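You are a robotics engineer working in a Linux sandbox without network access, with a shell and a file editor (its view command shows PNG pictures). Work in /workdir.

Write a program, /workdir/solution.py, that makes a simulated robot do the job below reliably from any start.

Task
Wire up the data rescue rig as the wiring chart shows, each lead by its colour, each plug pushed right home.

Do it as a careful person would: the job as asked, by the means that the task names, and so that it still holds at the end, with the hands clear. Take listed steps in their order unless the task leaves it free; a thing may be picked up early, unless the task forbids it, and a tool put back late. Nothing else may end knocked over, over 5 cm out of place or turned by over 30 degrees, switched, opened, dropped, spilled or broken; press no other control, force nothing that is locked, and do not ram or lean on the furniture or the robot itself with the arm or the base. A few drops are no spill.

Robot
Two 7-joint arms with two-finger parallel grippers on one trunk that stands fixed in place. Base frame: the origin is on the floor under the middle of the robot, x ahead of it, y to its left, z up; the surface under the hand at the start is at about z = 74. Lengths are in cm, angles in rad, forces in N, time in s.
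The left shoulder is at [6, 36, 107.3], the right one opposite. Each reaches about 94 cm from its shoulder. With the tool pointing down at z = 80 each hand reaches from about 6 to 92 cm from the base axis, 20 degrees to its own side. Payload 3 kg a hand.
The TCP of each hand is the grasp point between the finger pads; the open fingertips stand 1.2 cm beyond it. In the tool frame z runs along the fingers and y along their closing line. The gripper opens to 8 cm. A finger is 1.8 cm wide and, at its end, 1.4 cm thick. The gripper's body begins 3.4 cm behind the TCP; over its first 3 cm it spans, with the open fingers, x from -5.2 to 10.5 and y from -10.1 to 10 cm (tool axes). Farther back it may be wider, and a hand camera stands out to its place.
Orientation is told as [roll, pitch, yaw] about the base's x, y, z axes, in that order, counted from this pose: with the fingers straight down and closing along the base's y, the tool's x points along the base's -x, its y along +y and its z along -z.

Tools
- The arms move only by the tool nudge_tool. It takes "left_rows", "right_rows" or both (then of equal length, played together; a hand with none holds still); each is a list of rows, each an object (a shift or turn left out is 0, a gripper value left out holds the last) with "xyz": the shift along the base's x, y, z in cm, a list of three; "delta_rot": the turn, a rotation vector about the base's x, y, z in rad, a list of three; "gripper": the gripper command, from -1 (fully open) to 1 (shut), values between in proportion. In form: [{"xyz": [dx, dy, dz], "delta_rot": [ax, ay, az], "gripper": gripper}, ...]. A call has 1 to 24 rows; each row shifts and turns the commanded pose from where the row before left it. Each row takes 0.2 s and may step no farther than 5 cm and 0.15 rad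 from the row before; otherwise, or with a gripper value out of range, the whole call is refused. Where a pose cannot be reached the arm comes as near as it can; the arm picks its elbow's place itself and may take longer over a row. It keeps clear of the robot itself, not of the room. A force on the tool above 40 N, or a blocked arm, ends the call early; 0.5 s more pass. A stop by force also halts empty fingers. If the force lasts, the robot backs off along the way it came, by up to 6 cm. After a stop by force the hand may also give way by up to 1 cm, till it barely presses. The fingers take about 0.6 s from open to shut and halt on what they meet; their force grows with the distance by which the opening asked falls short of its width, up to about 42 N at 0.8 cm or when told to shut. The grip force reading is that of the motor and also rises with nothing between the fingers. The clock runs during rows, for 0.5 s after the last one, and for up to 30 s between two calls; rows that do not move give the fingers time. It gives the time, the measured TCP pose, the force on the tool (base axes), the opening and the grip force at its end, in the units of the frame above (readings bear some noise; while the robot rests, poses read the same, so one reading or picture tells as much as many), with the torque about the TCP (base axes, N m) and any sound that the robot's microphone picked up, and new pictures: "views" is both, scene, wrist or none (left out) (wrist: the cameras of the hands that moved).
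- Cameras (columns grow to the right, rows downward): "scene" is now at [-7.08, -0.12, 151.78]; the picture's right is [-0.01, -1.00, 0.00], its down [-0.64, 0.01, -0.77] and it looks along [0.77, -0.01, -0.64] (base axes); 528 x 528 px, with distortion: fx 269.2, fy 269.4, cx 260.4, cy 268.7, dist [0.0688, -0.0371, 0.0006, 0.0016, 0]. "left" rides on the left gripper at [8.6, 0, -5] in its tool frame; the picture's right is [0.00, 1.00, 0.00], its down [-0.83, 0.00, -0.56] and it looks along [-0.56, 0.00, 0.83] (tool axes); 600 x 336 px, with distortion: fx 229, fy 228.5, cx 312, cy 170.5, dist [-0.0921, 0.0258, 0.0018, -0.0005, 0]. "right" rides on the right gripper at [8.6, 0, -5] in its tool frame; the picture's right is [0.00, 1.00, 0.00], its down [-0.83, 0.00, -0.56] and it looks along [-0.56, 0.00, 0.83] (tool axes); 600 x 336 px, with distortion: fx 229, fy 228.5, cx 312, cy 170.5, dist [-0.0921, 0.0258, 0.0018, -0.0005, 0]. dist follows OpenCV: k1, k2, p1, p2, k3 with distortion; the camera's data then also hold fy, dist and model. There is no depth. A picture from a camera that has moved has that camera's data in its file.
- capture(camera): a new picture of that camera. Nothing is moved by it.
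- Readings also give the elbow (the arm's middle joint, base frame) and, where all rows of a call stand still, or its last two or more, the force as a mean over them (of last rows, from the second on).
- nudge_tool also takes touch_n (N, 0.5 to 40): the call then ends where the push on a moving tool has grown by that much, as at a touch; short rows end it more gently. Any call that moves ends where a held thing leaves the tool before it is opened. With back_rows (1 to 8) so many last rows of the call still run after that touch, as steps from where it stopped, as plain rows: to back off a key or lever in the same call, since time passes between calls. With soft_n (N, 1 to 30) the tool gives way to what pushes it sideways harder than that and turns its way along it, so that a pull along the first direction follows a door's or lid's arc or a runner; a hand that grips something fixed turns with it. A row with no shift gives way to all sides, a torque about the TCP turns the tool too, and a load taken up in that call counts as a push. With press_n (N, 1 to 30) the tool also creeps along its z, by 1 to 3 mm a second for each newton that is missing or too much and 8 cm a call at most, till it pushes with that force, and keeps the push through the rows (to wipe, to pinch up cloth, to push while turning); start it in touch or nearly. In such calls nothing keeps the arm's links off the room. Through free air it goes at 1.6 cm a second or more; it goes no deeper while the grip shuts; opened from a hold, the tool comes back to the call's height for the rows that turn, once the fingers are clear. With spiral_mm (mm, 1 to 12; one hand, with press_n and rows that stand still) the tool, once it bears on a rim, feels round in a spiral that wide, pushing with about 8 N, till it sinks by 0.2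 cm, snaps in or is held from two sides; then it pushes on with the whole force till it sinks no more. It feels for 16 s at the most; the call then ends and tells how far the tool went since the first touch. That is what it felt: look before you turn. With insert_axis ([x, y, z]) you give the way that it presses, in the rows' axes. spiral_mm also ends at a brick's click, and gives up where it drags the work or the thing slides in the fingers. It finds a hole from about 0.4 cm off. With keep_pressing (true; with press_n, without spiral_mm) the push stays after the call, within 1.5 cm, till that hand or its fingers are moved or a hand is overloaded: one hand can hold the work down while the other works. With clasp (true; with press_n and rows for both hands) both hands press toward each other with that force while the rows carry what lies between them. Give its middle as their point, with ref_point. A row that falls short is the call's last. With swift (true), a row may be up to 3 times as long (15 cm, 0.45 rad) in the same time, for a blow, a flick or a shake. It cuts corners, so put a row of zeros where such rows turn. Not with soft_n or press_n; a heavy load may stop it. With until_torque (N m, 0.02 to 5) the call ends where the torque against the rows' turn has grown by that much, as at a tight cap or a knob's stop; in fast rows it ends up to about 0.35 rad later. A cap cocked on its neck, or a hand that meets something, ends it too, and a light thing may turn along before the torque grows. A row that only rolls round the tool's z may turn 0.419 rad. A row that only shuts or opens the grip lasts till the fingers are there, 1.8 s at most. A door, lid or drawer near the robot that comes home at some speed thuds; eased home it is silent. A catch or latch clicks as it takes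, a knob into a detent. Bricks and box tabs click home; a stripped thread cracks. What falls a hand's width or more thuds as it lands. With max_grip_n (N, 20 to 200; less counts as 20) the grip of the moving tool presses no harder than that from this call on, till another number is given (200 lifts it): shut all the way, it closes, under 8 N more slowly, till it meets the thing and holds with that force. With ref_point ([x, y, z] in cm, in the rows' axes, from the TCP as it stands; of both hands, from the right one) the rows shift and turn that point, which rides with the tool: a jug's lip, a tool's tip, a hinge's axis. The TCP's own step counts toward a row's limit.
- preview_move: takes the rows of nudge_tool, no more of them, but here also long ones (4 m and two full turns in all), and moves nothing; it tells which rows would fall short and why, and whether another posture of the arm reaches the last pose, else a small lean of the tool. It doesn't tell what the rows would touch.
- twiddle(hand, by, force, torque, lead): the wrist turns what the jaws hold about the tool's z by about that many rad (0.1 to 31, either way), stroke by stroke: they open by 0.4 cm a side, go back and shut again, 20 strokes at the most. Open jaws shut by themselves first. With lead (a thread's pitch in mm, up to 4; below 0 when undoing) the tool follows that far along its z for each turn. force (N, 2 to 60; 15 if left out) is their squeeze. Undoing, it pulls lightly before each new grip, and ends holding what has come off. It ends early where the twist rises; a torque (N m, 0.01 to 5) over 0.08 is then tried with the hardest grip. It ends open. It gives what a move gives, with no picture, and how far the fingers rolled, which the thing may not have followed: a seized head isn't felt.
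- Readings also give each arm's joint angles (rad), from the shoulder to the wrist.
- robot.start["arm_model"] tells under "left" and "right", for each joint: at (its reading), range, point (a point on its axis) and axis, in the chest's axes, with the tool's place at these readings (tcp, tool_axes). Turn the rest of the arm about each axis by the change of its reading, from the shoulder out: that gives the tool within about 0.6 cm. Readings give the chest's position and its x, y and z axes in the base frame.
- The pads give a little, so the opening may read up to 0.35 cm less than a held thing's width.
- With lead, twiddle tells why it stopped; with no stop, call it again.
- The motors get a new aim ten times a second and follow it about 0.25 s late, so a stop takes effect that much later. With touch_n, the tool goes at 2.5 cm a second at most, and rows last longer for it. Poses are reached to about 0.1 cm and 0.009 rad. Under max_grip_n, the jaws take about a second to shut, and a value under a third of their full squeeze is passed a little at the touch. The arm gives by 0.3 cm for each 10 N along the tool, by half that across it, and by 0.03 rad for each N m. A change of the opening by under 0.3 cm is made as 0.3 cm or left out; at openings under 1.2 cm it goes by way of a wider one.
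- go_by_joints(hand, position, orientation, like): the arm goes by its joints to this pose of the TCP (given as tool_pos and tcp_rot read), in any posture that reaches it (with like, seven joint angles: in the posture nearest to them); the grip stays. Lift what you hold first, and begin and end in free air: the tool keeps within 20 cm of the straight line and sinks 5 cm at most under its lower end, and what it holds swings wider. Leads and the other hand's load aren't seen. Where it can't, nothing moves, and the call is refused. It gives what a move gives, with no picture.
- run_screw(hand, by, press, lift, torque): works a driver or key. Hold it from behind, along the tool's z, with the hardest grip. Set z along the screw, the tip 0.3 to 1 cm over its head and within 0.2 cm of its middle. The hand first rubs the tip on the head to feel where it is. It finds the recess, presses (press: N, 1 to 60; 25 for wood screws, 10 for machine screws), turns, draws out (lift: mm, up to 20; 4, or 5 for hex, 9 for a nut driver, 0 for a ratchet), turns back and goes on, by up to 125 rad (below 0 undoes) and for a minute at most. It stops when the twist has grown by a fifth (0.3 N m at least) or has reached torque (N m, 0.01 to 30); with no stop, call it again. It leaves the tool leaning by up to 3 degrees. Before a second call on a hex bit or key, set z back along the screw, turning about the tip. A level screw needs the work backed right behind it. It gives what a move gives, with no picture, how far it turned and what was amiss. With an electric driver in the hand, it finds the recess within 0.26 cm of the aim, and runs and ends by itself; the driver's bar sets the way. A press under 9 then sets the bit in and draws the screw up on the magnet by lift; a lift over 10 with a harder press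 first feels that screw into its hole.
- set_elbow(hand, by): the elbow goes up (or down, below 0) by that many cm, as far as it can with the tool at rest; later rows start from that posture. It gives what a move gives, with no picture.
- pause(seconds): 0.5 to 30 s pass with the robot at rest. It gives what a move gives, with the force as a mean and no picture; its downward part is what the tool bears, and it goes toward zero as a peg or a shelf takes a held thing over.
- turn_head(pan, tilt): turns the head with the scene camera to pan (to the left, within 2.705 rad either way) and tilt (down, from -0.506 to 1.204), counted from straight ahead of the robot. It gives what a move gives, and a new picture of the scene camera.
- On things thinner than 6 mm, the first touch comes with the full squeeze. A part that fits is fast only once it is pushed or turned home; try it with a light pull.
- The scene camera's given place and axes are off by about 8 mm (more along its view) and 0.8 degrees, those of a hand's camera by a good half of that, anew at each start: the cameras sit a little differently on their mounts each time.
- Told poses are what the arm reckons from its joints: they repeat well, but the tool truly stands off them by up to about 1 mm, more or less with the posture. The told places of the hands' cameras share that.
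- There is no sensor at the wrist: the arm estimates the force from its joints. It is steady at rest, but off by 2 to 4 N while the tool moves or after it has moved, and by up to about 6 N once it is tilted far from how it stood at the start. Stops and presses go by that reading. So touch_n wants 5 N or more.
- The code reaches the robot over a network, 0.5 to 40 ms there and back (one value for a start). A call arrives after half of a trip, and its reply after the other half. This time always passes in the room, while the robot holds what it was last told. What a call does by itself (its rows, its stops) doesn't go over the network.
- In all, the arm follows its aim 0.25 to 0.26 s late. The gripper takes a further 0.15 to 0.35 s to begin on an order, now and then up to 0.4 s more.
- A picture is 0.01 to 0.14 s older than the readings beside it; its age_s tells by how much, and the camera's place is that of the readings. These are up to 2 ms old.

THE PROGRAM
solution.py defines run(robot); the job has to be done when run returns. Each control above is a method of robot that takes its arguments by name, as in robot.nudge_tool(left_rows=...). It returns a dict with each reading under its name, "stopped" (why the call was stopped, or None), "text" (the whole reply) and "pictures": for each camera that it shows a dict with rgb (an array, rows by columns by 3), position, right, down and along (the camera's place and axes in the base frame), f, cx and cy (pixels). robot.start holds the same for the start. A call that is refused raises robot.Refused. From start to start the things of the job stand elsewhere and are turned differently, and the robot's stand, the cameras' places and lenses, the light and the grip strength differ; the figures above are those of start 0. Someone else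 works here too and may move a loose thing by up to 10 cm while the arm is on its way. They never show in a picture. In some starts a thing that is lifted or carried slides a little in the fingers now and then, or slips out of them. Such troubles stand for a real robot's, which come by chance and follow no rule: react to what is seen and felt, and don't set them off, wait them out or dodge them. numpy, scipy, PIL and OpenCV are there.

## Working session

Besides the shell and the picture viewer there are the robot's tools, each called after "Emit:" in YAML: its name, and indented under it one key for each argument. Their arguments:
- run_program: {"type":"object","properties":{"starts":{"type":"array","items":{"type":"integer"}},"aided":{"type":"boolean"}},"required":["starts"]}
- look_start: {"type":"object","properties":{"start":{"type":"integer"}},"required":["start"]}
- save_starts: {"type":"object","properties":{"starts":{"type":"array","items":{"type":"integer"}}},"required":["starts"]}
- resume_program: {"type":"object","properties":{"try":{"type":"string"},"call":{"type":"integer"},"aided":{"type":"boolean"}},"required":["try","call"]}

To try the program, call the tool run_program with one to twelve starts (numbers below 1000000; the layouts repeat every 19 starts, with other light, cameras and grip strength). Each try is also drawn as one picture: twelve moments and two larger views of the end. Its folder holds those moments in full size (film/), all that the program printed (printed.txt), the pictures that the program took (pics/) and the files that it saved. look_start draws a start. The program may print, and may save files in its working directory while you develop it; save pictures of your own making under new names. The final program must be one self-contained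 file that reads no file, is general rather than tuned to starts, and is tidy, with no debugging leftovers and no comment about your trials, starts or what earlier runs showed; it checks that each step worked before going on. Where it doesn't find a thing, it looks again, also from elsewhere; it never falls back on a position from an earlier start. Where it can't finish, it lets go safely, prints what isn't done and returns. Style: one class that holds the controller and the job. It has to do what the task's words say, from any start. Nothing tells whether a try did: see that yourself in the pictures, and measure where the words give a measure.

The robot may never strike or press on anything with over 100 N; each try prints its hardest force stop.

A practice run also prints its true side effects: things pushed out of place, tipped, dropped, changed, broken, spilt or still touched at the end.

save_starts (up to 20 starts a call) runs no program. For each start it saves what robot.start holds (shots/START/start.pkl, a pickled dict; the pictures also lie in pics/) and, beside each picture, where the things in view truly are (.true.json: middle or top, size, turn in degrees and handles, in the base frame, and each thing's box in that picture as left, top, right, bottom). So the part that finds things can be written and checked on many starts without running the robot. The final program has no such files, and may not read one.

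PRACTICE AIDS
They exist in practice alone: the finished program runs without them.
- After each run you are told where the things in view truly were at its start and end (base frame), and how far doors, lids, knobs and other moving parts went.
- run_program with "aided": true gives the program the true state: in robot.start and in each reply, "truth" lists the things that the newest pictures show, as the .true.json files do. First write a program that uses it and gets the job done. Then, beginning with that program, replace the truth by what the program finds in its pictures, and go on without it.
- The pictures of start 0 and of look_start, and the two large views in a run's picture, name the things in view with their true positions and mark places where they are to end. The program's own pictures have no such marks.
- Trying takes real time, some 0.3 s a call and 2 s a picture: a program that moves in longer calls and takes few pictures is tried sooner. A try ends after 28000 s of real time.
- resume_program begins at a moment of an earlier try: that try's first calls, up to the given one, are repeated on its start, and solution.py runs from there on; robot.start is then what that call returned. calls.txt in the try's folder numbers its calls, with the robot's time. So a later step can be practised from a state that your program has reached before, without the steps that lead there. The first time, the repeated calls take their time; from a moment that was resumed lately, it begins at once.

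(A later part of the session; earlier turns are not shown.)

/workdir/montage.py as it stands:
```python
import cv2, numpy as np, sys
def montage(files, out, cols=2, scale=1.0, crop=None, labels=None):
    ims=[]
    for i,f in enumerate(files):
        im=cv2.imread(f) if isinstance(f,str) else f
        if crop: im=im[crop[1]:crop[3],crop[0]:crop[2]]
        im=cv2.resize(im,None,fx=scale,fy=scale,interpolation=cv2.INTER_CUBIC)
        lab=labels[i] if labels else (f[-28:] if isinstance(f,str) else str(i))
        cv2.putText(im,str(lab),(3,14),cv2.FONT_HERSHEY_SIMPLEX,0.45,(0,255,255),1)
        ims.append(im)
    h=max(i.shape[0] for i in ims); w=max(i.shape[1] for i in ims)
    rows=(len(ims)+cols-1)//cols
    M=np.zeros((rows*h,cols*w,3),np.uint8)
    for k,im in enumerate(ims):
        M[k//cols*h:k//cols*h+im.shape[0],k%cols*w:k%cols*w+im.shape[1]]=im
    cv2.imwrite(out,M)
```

View /workdir/v/a.png

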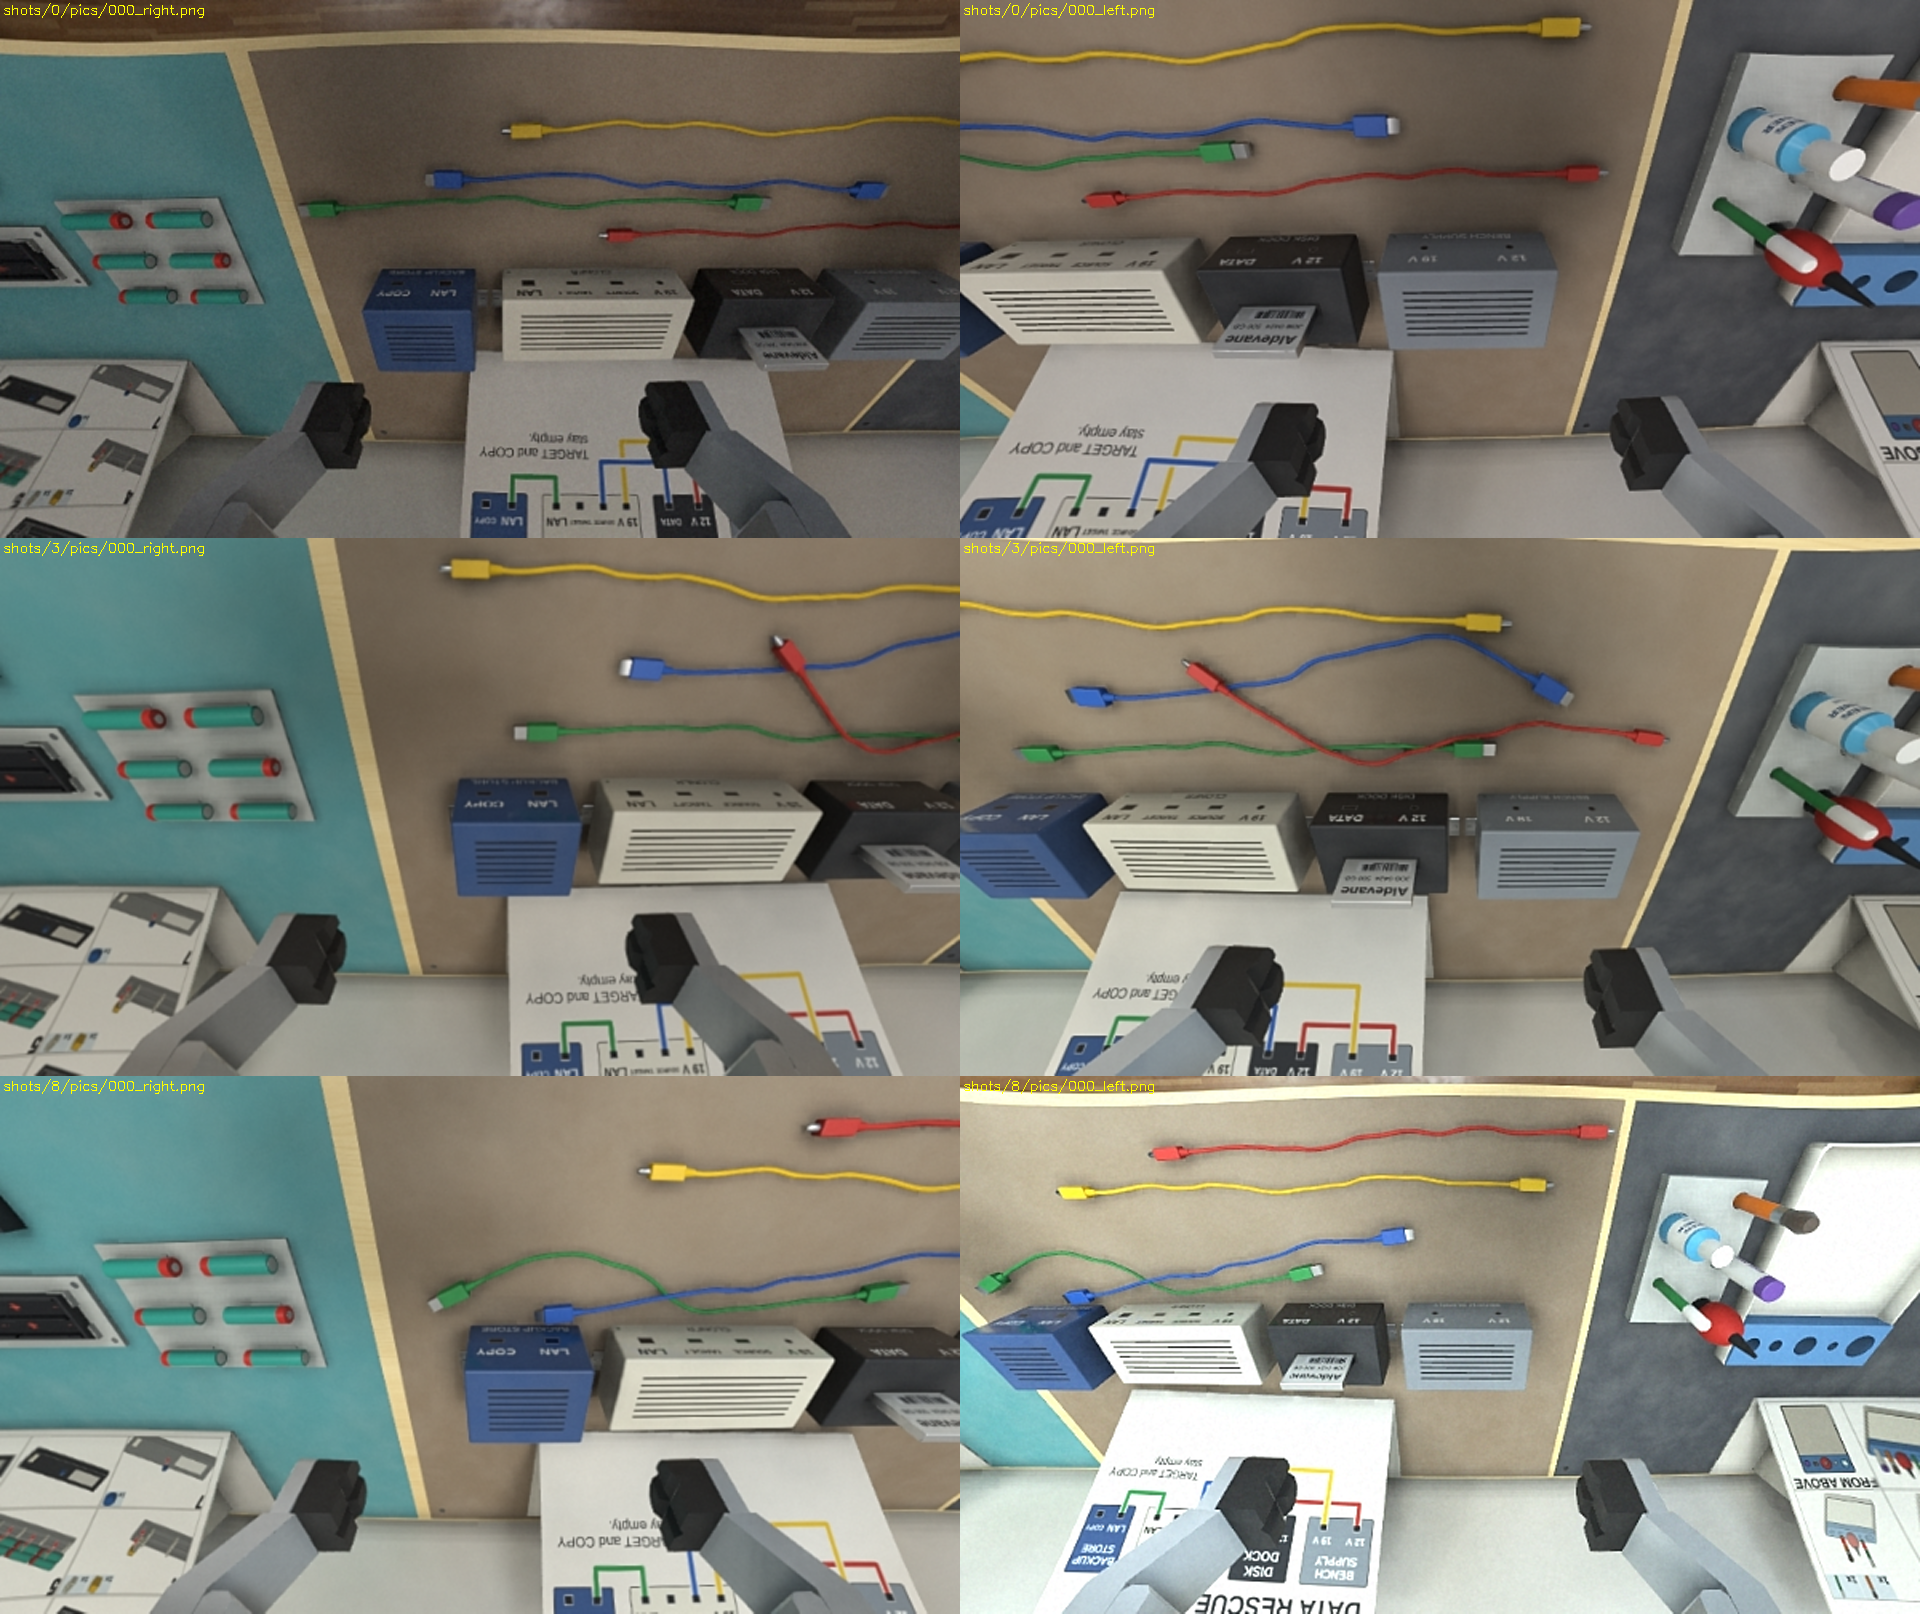

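```bash
cd /workdir; cat > geo.py <<'EOF'
import numpy as np, cv2, pickle, json
def K(p): return np.array([[p['f'],0,p['cx']],[0,p.get('fy',p['f']),p['cy']],[0,0,1.]])
def Rm(p): return np.array([p['right'],p['down'],p['along']],float)
def ray(p,uv):
    uv=np.asarray(uv,float).reshape(-1,1,2)
    n=cv2.undistortPointsIter(uv,K(p),np.array(p['dist'],float),None,None,(3,50,1e-9)).reshape(-1,2)
    return np.c_[n,np.ones(len(n))]@Rm(p)
def onz(p,uv,z):
    r=ray(p,uv); o=np.array(p['position']); return o+r*((z-o[2])/r[:,2])[:,None]
def onx(p,uv,x):
    r=ray(p,uv); o=np.array(p['position']); return o+r*((x-o[0])/r[:,0])[:,None]
def proj(p,P):
    P=np.asarray(P,float).reshape(-1,3); c=(P-np.array(p['position']))@Rm(p).T
    x,y=c[:,0]/c[:,2],c[:,1]/c[:,2]; k1,k2,p1,p2,k3=p['dist']; r2=x*x+y*y; s=1+k1*r2+k2*r2*r2+k3*r2**3
    return np.c_[(x*s+2*p1*x*y+p2*(r2+2*x*x))*p['f']+p['cx'],(y*s+p1*(r2+2*y*y)+2*p2*x*y)*p.get('fy',p['f'])+p['cy']]
def start(s): return pickle.load(open(f'/workdir/shots/{s}/start.pkl','rb'))
EOF
python3 -c "
from geo import *
np.set_printoptions(precision=2,suppress=True)
d=start(0); L=d['pictures']['left']; R=d['pictures']['right']
f=lambda a:np.array(a)/1.6
print(onz(L,f([[1387-960,234],[1542-960,234],[1222-960,236],[1355-960,235],[1172-960,237]]),74))
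print(onx(L,f([[1382-960,270],[1557-960,270],[1198-960,272],[1368-960,270],[1424-960,247],[1508-960,246],[1297-960,251],[1245-960,252],[1153-960,253]]),64.3))
print(onz(R,f([[378,269],[474,269],[503,269],[672,269],[700,269]]),74))
print(onx(R,f([[364,305],[477,305],[502,297],[694,297],[400,284],[446,284],[528,283],[573,283],[617,283],[660,283]]),64.3))
print(onz(R,f([[400,45],[700,45],[400,33]]),74))
"
python3 -c "
from montage import *
ims=[]
for s in (5,8,15,18):
    im=cv2.imread(f'shots/{s}/pics/000_scene.png')[195:290,180:350]; ims.append(im)
montage(ims,'v/a.png',2,5)
"
```

```text
[[63.98 18.76 74.  ]
 [63.98 33.99 74.  ]
 [64.04  1.78 74.  ]
 [64.08 15.56 74.  ]
 [64.07 -3.74 74.  ]]
[[64.3  19.27 79.93]
 [64.3  34.2  79.93]
 [64.3   2.88 80.17]
 [64.3  18.06 79.93]
 [64.3  22.54 76.03]
 [64.3  30.45 75.83]
 [64.3  10.63 76.67]
 [64.3   5.56 76.79]
 [64.3  -3.91 76.82]]
[[ 63.87 -33.94  74.  ]
 [ 63.87 -22.89  74.  ]
 [ 63.86 -19.59  74.  ]
 [ 63.81   0.04  74.  ]
 [ 63.79   3.45  74.  ]]
[[ 64.3  -33.82  80.01]
 [ 64.3  -22.27  79.95]
 [ 64.3  -19.74  78.63]
 [ 64.3    0.75  78.67]
 [ 64.3  -30.91  76.34]
 [ 64.3  -25.84  76.33]
 [ 64.3  -16.87  76.12]
 [ 64.3  -11.9   76.12]
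 [ 64.3   -6.98  76.11]
 [ 64.3   -2.07  76.11]]
[[ 41.5  -28.28  74.  ]
 [ 41.16  -3.18  74.  ]
 [ 40.62 -28.17  74.  ]]
```

View /workdir/v/a.png

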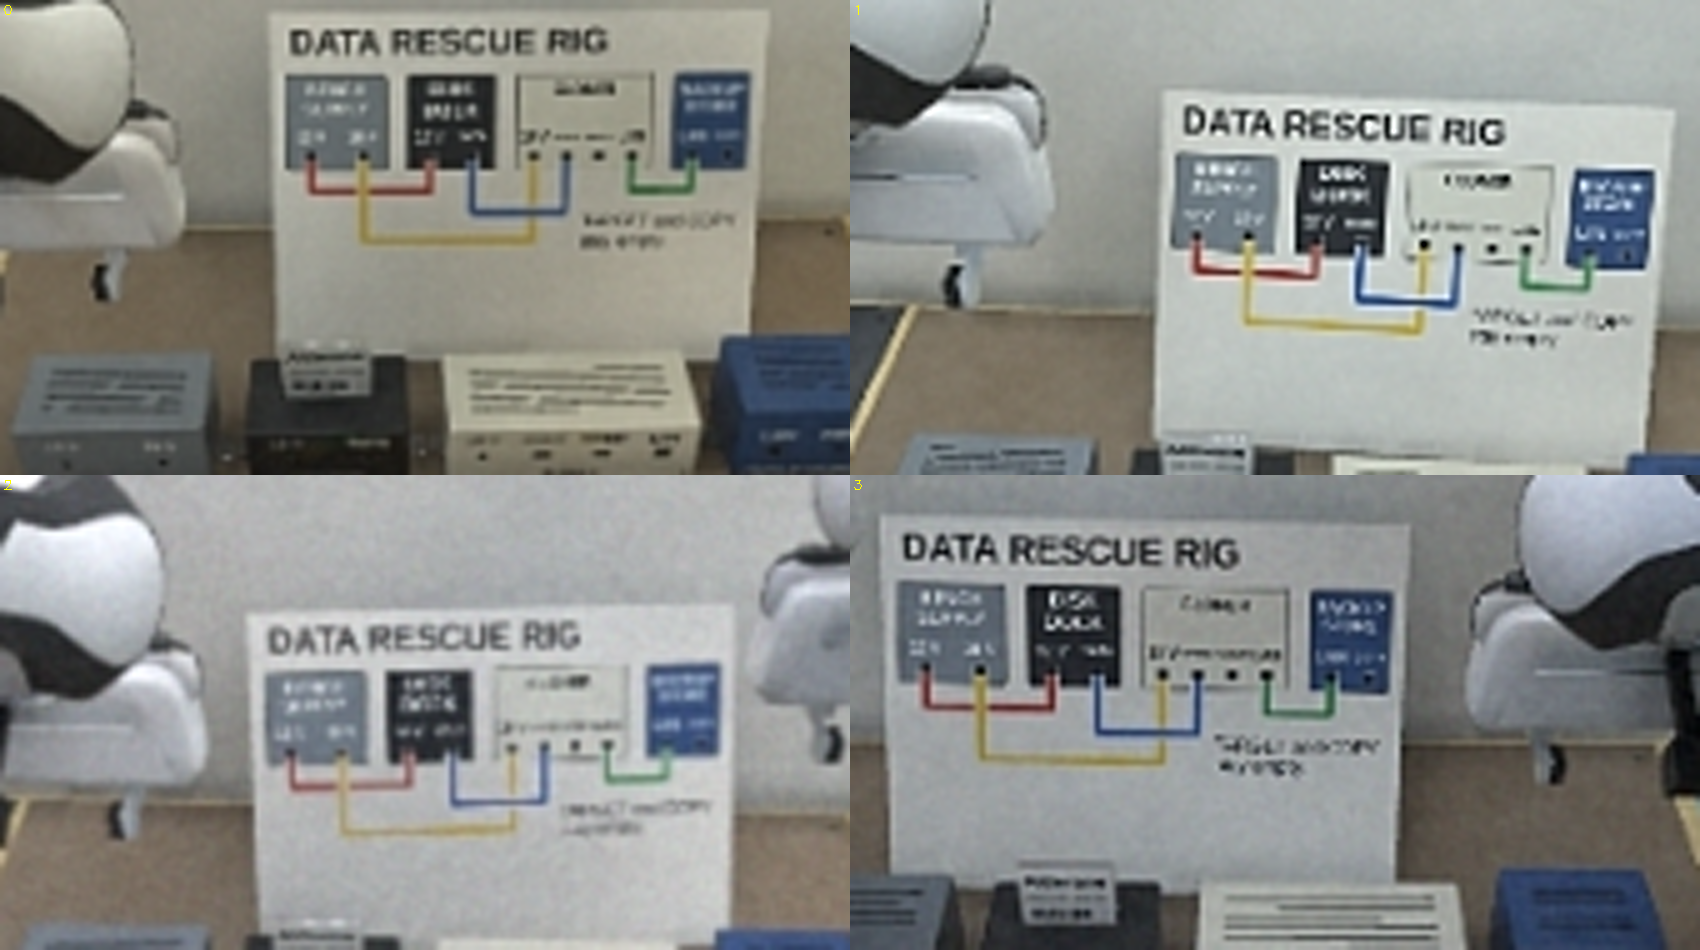

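```bash
cd /workdir; cat > base_x.py <<'EOF'
import numpy as np, pickle, time
from scipy.spatial.transform import Rotation as Rot
R0=np.diag([-1.,1,-1])
def ori(yaw=0,tilt=0,roll=0):
    return Rot.from_euler('xyz',[np.radians(roll),-np.radians(tilt),np.radians(yaw)]).as_matrix()@R0
class X:
    def __init__(s,robot):
        s.r=robot; s.last=robot.start; s.n=0; s.log=[]
    def pose(s,h):
        return np.array(s.last[h+'_tool_pos']),Rot.from_euler('xyz',s.last[h+'_tcp_rot']).as_matrix()@R0
    def rows(s,h,p,R,step=4.0,g=None):
        p0,Ra=s.pose(h); d=np.array(p)-p0; w=Rot.from_matrix(R@Ra.T).as_rotvec()
        n=int(max(1,np.ceil(np.linalg.norm(d)/step),np.ceil(np.linalg.norm(w)/0.14)))
        rows=[{'xyz':(d/n).tolist(),'delta_rot':(w/n).tolist()} for _ in range(n)]
        if g is not None: rows[0]['gripper']=g
        return rows
    def call(s,**k):
        s.last=s.r.nudge_tool(**k); L=s.last
        for h in ('left','right'):
            if h+'_rows' in k: print(L['time'],h,L[h+'_tool_pos'],L[h+'_tcp_rot'],'F',L[h+'_wrist_force'],'T',L[h+'_torque'],L[h+'_grip_width'],L[h+'_grasp_force'],L['stopped'])
        return L
    def go(s,h,p,R,step=4.0,g=None,**k):
        rows=s.rows(h,p,R,step,g)
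        for i in range(0,len(rows),24):
            s.call(**{h+'_rows':rows[i:i+24]},**k)
            if s.last['stopped']: break
        return s.last
    def grip(s,h,g,**k): return s.call(**{h+'_rows':[{'gripper':g}]},**k)
    def snap(s,c,tag=''):
        r=s.r.capture(camera=c); p=r['pictures'][c]
        d=dict(p); d['cam']=c; d['tag']=tag; d['read']={k:v for k,v in s.last.items() if k not in('pictures','arm_model')}
        d['keys']=list(r.keys())
        pickle.dump(d,open(f'snap{s.n:03d}.pkl','wb')); print('snap',s.n,c,tag); s.n+=1
        return d
EOF
cat > body.py <<'EOF'
def run(robot):
    x=X(robot)
    x.go('right',[45,-35,100],ori())
    x.go('left',[55,27,90],ori(0,20))
    x.go('left',[58,26.5,80],ori(0,20)); x.snap('left'); print(x.last['text'])
    r=robot.capture(camera='left'); print(r.keys(), r['text'])
    x.go('left',[58,8,80],ori(0,20)); x.snap('left')
    x.go('left',[58,-5,80],ori(0,20)); x.snap('left')
    x.go('left',[58,-5,95],ori(0,30)); x.snap('left')
    x.go('left',[50,25,85],ori(0,0)); 
    x.go('right',[55,-27,90],ori(0,20))
    x.go('right',[58,-27,80],ori(0,20)); x.snap('right')
    x.go('right',[58,-14,80],ori(0,20)); x.snap('right')
    x.go('right',[55,-25,84],ori(0,0)); x.snap('right')
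    x.go('right',[53,-25.2,80],ori(-90,0)); x.snap('right')
    x.go('right',[55.8,-38.7,80],ori(-90,0)); x.snap('right')
    x.go('right',[48.3,-17.8,80],ori(-90,0)); x.snap('right')
    x.go('right',[48.3,-10,85],ori(90,0)); x.go('left',[50,18,86],ori(0,0)); x.snap('right')
    x.go('right',[48.3,-5,85],ori(90,30)); x.snap('right')
    x.grip('left',0); x.snap('left');x.grip('left',0.7); x.snap('left'); x.grip('left',1); x.snap('left'); x.snap('right')
    print(x.last['text'])
EOF
cat base_x.py body.py > solution.py
```

```text
(no output)
```

Emit:
run_program:
  starts: [0]

```text
start 0: the program ran to its end; ended at 32 s after 37 calls; force stops 0; side effects: none; picture: runs/002_start0/film.png
truly, at the start (base frame, cm): red lead middle [58.3, 14.7, 74.3]; red plug middle [57.6, 36.7, 74.6], turned 2.0 degrees; red plug middle [59.1, -7.3, 74.6], turned -178.0 degrees; yellow lead middle [47.4, 7.7, 74.3]; yellow plug middle [46.6, 33.2, 74.6], turned 2.0 degrees; yellow plug middle [48.3, -17.8, 74.6], turned -178.0 degrees; blue lead middle [53.2, -3.2, 74.2]; blue plug middle [53.5, 18.8, 74.5], turned -1.0 degrees; blue plug middle [53.0, -25.2, 74.5], turned 179.0 degrees; green lead middle [55.4, -16.5, 74.3]; green plug middle [55.1, 5.7, 74.6], turned 1.0 degrees; green plug middle [55.8, -38.7, 74.6], turned -179.0 degrees; cleaning pen middle [59.9, 49.7, 80.3], turned -90.0 degrees; screen cleaner middle [53.3, 49.7, 79.6], turned -90.0 degrees; swab tube middle [56.6, 56.3, 79.7], turned -90.0 degrees; soft brush middle [50.0, 56.3, 79.9], turned -90.0 degrees
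truly, at the end (base frame, cm): red lead middle [58.3, 14.7, 74.3]; red plug middle [57.6, 36.7, 74.6], turned 2.0 degrees; red plug middle [59.1, -7.3, 74.6], turned -178.0 degrees; yellow lead middle [47.4, 7.7, 74.3]; yellow plug middle [46.6, 33.2, 74.6], turned 2.0 degrees; yellow plug middle [48.3, -17.8, 74.6], turned -178.0 degrees; blue lead middle [53.2, -3.2, 74.2]; blue plug middle [53.5, 18.8, 74.5], turned -1.0 degrees; blue plug middle [53.0, -25.2, 74.5], turned 179.0 degrees; green lead middle [55.4, -16.5, 74.3]; green plug middle [55.1, 5.7, 74.6], turned 1.0 degrees; green plug middle [55.8, -38.7, 74.6], turned -179.0 degrees; screen cleaner middle [53.3, 49.7, 79.6], turned -90.0 degrees; cleaning pen middle [59.9, 49.7, 80.3], turned -90.0 degrees; soft brush middle [50.0, 56.3, 79.9], turned -90.0 degrees; swab tube middle [56.6, 56.3, 79.7], turned -90.0 degrees
-0.11] 8.0 0.0 None
12.5 right [55.06, -27.07, 89.97] [-0.002, -0.349, 0.0] F [2.2, 0.1, 0.5] T [-0.02, 0.32, -0.29] 8.0 0.1 None
13.6 right [57.95, -26.97, 80.05] [0.0, -0.351, 0.0] F [-1.5, 0.8, 0.7] T [-0.08, -0.03, -0.11] 8.0 0.1 None
snap 4 right 
14.9 right [57.99, -14.06, 79.97] [-0.004, -0.349, -0.002] F [0.7, -2.0, -0.6] T [0.09, 0.1, -0.19] 8.0 0.1 None
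snap 5 right 
16.4 right [54.97, -24.9, 84.03] [0.007, -0.002, 0.0] F [-0.7, 0.6, 0.3] T [0.02, 0.08, -0.14] 8.0 0.1 None
snap 6 right 
19.3 right [53.08, -25.31, 79.97] [0.003, 0.004, -1.573] F [-1.3, -3.1, 0.7] T [0.36, 0.01, -0.11] 8.0 0.1 None
snap 7 right 
20.7 right [55.8, -38.75, 79.95] [0.0, 0.0, -1.566] F [0.6, -1.2, 1.4] T [0.12, 0.09, -0.11] 8.0 0.0 None
snap 8 right 
22.6 right [48.29, -17.69, 80.04] [-0.002, 0.0, -1.574] F [-0.7, -2.9, 1.5] T [0.39, 0.03, -0.06] 8.0 0.1 None
snap 9 right 
25.6 right [48.33, -15.57, 81.58] [-0.002, 0.0, -2.506] F [0.5, 0.5, 0.5] T [0.02, 0.12, 0.01] 8.0 0.1 None
26.5 left [50.02, 18.03, 86.05] [0.007, -0.002, -0.001] F [-3.2, 1.1, -1.2] T [-0.11, 0.0, -0.21] 8.0 0.0 None
snap 10 right 
28.0 right [48.32, -15.61, 81.58] [-0.012, -0.002, -2.506] F [-0.1, -0.7, -0.3] T [0.14, 0.1, 0.04] 8.0 0.2 None
snap 11 right 
29.5 left [50.05, 17.99, 86.05] [0.003, -0.002, 0.005] F [-2.8, 0.9, -0.6] T [-0.02, -0.06, -0.12] 4.0 0.1 None
snap 12 left 
30.6 left [50.05, 17.99, 86.05] [0.003, -0.002, 0.005] F [-2.8, 0.9, -0.6] T [0.0, -0.05, -0.12] 1.2 0.1 None
snap 13 left 
31.8 left [50.05, 17.99, 86.06] [0.003, -0.002, 0.005] F [-2.8, 0.8, -0.6] T [0.0, -0.07, -0.11] 0.0 32.4 None
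snap 14 left 
snap 15 right 
time: 31.8
left_tool_pos: [50.05, 17.99, 86.06]
left_tcp_rot: [0.003, -0.002, 0.005]
left_wrist_force: [-2.8, 0.8, -0.6]
left_mean force: [-2.8, 0.85, -0.57]
left_torque: [0.0, -0.07, -0.11]
left_grip_width: 0.0
left_grasp_force: 32.4
left_joint angles: [0.475, 0.178, -0.082, 2.482, 0.023, 0.482, 0.379]
left_elbow: [18.5, 30.31, 136.9]
right_tool_pos: [48.33, -15.62, 81.58]
right_tcp_rot: [-0.012, -0.002, -2.506]
right_wrist_force: [-0.1, -0.6, -0.3]
right_mean force: [-0.05, -0.78, -0.33]
right_torque: [0.13, 0.11, 0.04]
right_grip_width: 8.0
right_grasp_force: 0.1
right_joint angles: [1.911, 1.403, -1.407, 2.361, 1.573, 1.349, 2.068]
right_elbow: [3.21, -3.69, 111.2]
left joints allow a turn about the tool's z of: [4.189, -1.745]
chest position: [-0.02, -0.0, 107.3]
chest axes: [[1.0, 0.0, 0.0], [0.0, 1.0, 0.0], [0.0, 0.0, 1.0]]
head pan, tilt: [-0.012, 0.696]
```

```bash
cd /workdir; ls -R runs | head -70; head -40 runs/002_start0/printed.txt; head runs/002_start0/calls.txt
cat > snaps.py <<'EOF'
import pickle,glob,cv2,numpy as np
from montage import montage
def load(run,i): return pickle.load(open(glob.glob(f'/workdir/runs/{run}/**/snap{i:03d}.pkl',recursive=True)[0],'rb'))
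def bgr(p,rot=False):
    im=np.ascontiguousarray(p['rgb'][:,:,::-1])
    return np.ascontiguousarray(im[::-1,::-1]) if rot else im
def show(run,ids,out='v/a.png',cols=2,scale=1.6,crop=None,rot=False):
    ps=[load(run,i) for i in ids]
    montage([bgr(p,rot) for p in ps],out,cols,scale,crop,[f"{i} {p['cam']} {p['tag']}" for i,p in zip(ids,ps)])
EOF
python3 -c "
from snaps import *
show('002_start0',[0,1,2,3,4,5],rot=True)
show('002_start0',[6,7,8,9,12,13,14,15],'v/b.png')
"
```

```text
runs:
002_start0

runs/002_start0:
calls.txt
film
film.png
pics
printed.txt
snap000.pkl
snap001.pkl
snap002.pkl
snap003.pkl
snap004.pkl
snap005.pkl
snap006.pkl
snap007.pkl
snap008.pkl
snap009.pkl
snap010.pkl
snap011.pkl
snap012.pkl
snap013.pkl
snap014.pkl
snap015.pkl
solution.py

runs/002_start0/film:
00_0s.png
01_6s.png
02_6s.png
03_11s.png
04_11s.png
05_16s.png
06_16s.png
07_23s.png
08_23s.png
09_28s.png
10_28s.png
11_32s.png

runs/002_start0/pics:
000_left.json
000_left.png
000_right.json
000_right.png
000_scene.json
000_scene.png
004_left.json
004_left.png
005_left.json
005_left.png
008_left.json
008_left.png
010_left.json
010_left.png
012_left.json
012_left.png
017_right.json
017_right.png
019_right.json
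019_right.png
022_right.json
022_right.png
024_right.json
024_right.png
026_right.json
026_right.png
029_right.json
029_right.png
1.6 right [44.95, -34.95, 100.02] [0.003, 0.0, 0.004] F [0.2, -1.2, 0.6] T [0.3, 0.14, -0.06] 8.0 0.0 None
2.7 left [55.08, 26.91, 90.05] [0.004, -0.344, 0.003] F [-2.3, 0.2, -1.7] T [-0.08, -0.25, 0.09] 8.0 0.0 None
3.9 left [57.92, 26.55, 79.93] [0.001, -0.352, -0.005] F [-0.1, 0.3, -1.1] T [-0.32, 0.1, -0.15] 8.0 0.1 None
snap 0 left 
time: 3.9
left_tool_pos: [57.92, 26.55, 79.93]
left_tcp_rot: [0.001, -0.352, -0.005]
left_wrist_force: [-0.1, 0.3, -1.1]
left_torque: [-0.32, 0.1, -0.15]
left_grip_width: 8.0
left_grasp_force: 0.1
left_joint angles: [0.33, 0.464, -0.255, 2.421, -0.712, -0.108, 0.84]
left_elbow: [26.8, 31.1, 132.0]
right_tool_pos: [44.97, -34.98, 100.0]
right_tcp_rot: [0.0, 0.0, 0.002]
right_wrist_force: [-0.7, 0.2, -0.7]
right_torque: [0.14, -0.02, -0.05]
right_grip_width: 8.0
right_grasp_force: 0.0
right_joint angles: [0.098, -0.386, -0.073, 2.67, -0.037, 0.855, 0.052]
right_elbow: [1.81, -37.0, 139.69]
left joints allow a turn about the tool's z of: [5.061, -2.967]
chest position: [-0.01, -0.0, 107.3]
chest axes: [[1.0, -0.0001, -0.0001], [0.0001, 1.0, 0.0], [0.0001, 0.0, 1.0]]
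head pan, tilt: [-0.012, 0.696]
dict_keys(['stopped', 'text', 'taken', 'pictures']) taken
5.6 left [58.06, 7.92, 80.05] [-0.003, -0.352, 0.002] F [-1.5, 0.1, 0.3] T [-0.1, 0.13, -0.12] 8.0 0.0 None
snap 1 left 
6.9 left [57.97, -4.87, 79.96] [-0.002, -0.347, 0.005] F [-1.8, 2.3, -3.6] T [-0.17, -0.05, -0.27] 8.0 0.2 None
snap 2 left 
8.5 left [57.94, -5.06, 95.01] [0.0, -0.527, -0.002] F [-2.4, 0.7, 0.1] T [-0.14, 0.04, -0.17] 8.0 0.1 None
snap 3 left 
10.8 left [50.02, 24.96, 84.97] [-0.005, 0.0, -0.007] F [-3.2, -0.1, -0.3] T [0.03, -0.18, -0.11] 8.0 0.0 None
12.5 right [55.06, -27.07, 89.97] [-0.002, -0.349, 0.0] F [2.2, 0.1, 0.5] T [-0.02, 0.32, -0.29] 8.0 0.1 None
13.6 right [57.95, -26.97, 80.05] [0.0, -0.351, 0.0] F [-1.5, 0.8, 0.7] T [-0.08, -0.03, -0.11] 8.0 0.1 None
snap 4 right 
14.9 right [57.99, -14.06, 79.97] [-0.004, -0.349, -0.002] F [0.7, -2.0, -0.6] T [0.09, 0.1, -0.19] 8.0 0.1 None
snap 5 right 
16.4 right [54.97, -24.9, 84.03] [0.007, -0.002, 0.0] F [-0.7, 0.6, 0.3] T [0.02, 0.08, -0.14] 8.0 0.1 None
snap 6 right 
1 1.6 s nudge_tool
2 2.7 s nudge_tool
3 3.9 s nudge_tool
4 3.9 s capture
5 4.0 s capture
6 5.6 s nudge_tool
7 5.6 s capture
8 6.9 s nudge_tool
9 6.9 s capture
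10 8.5 s nudge_tool
```

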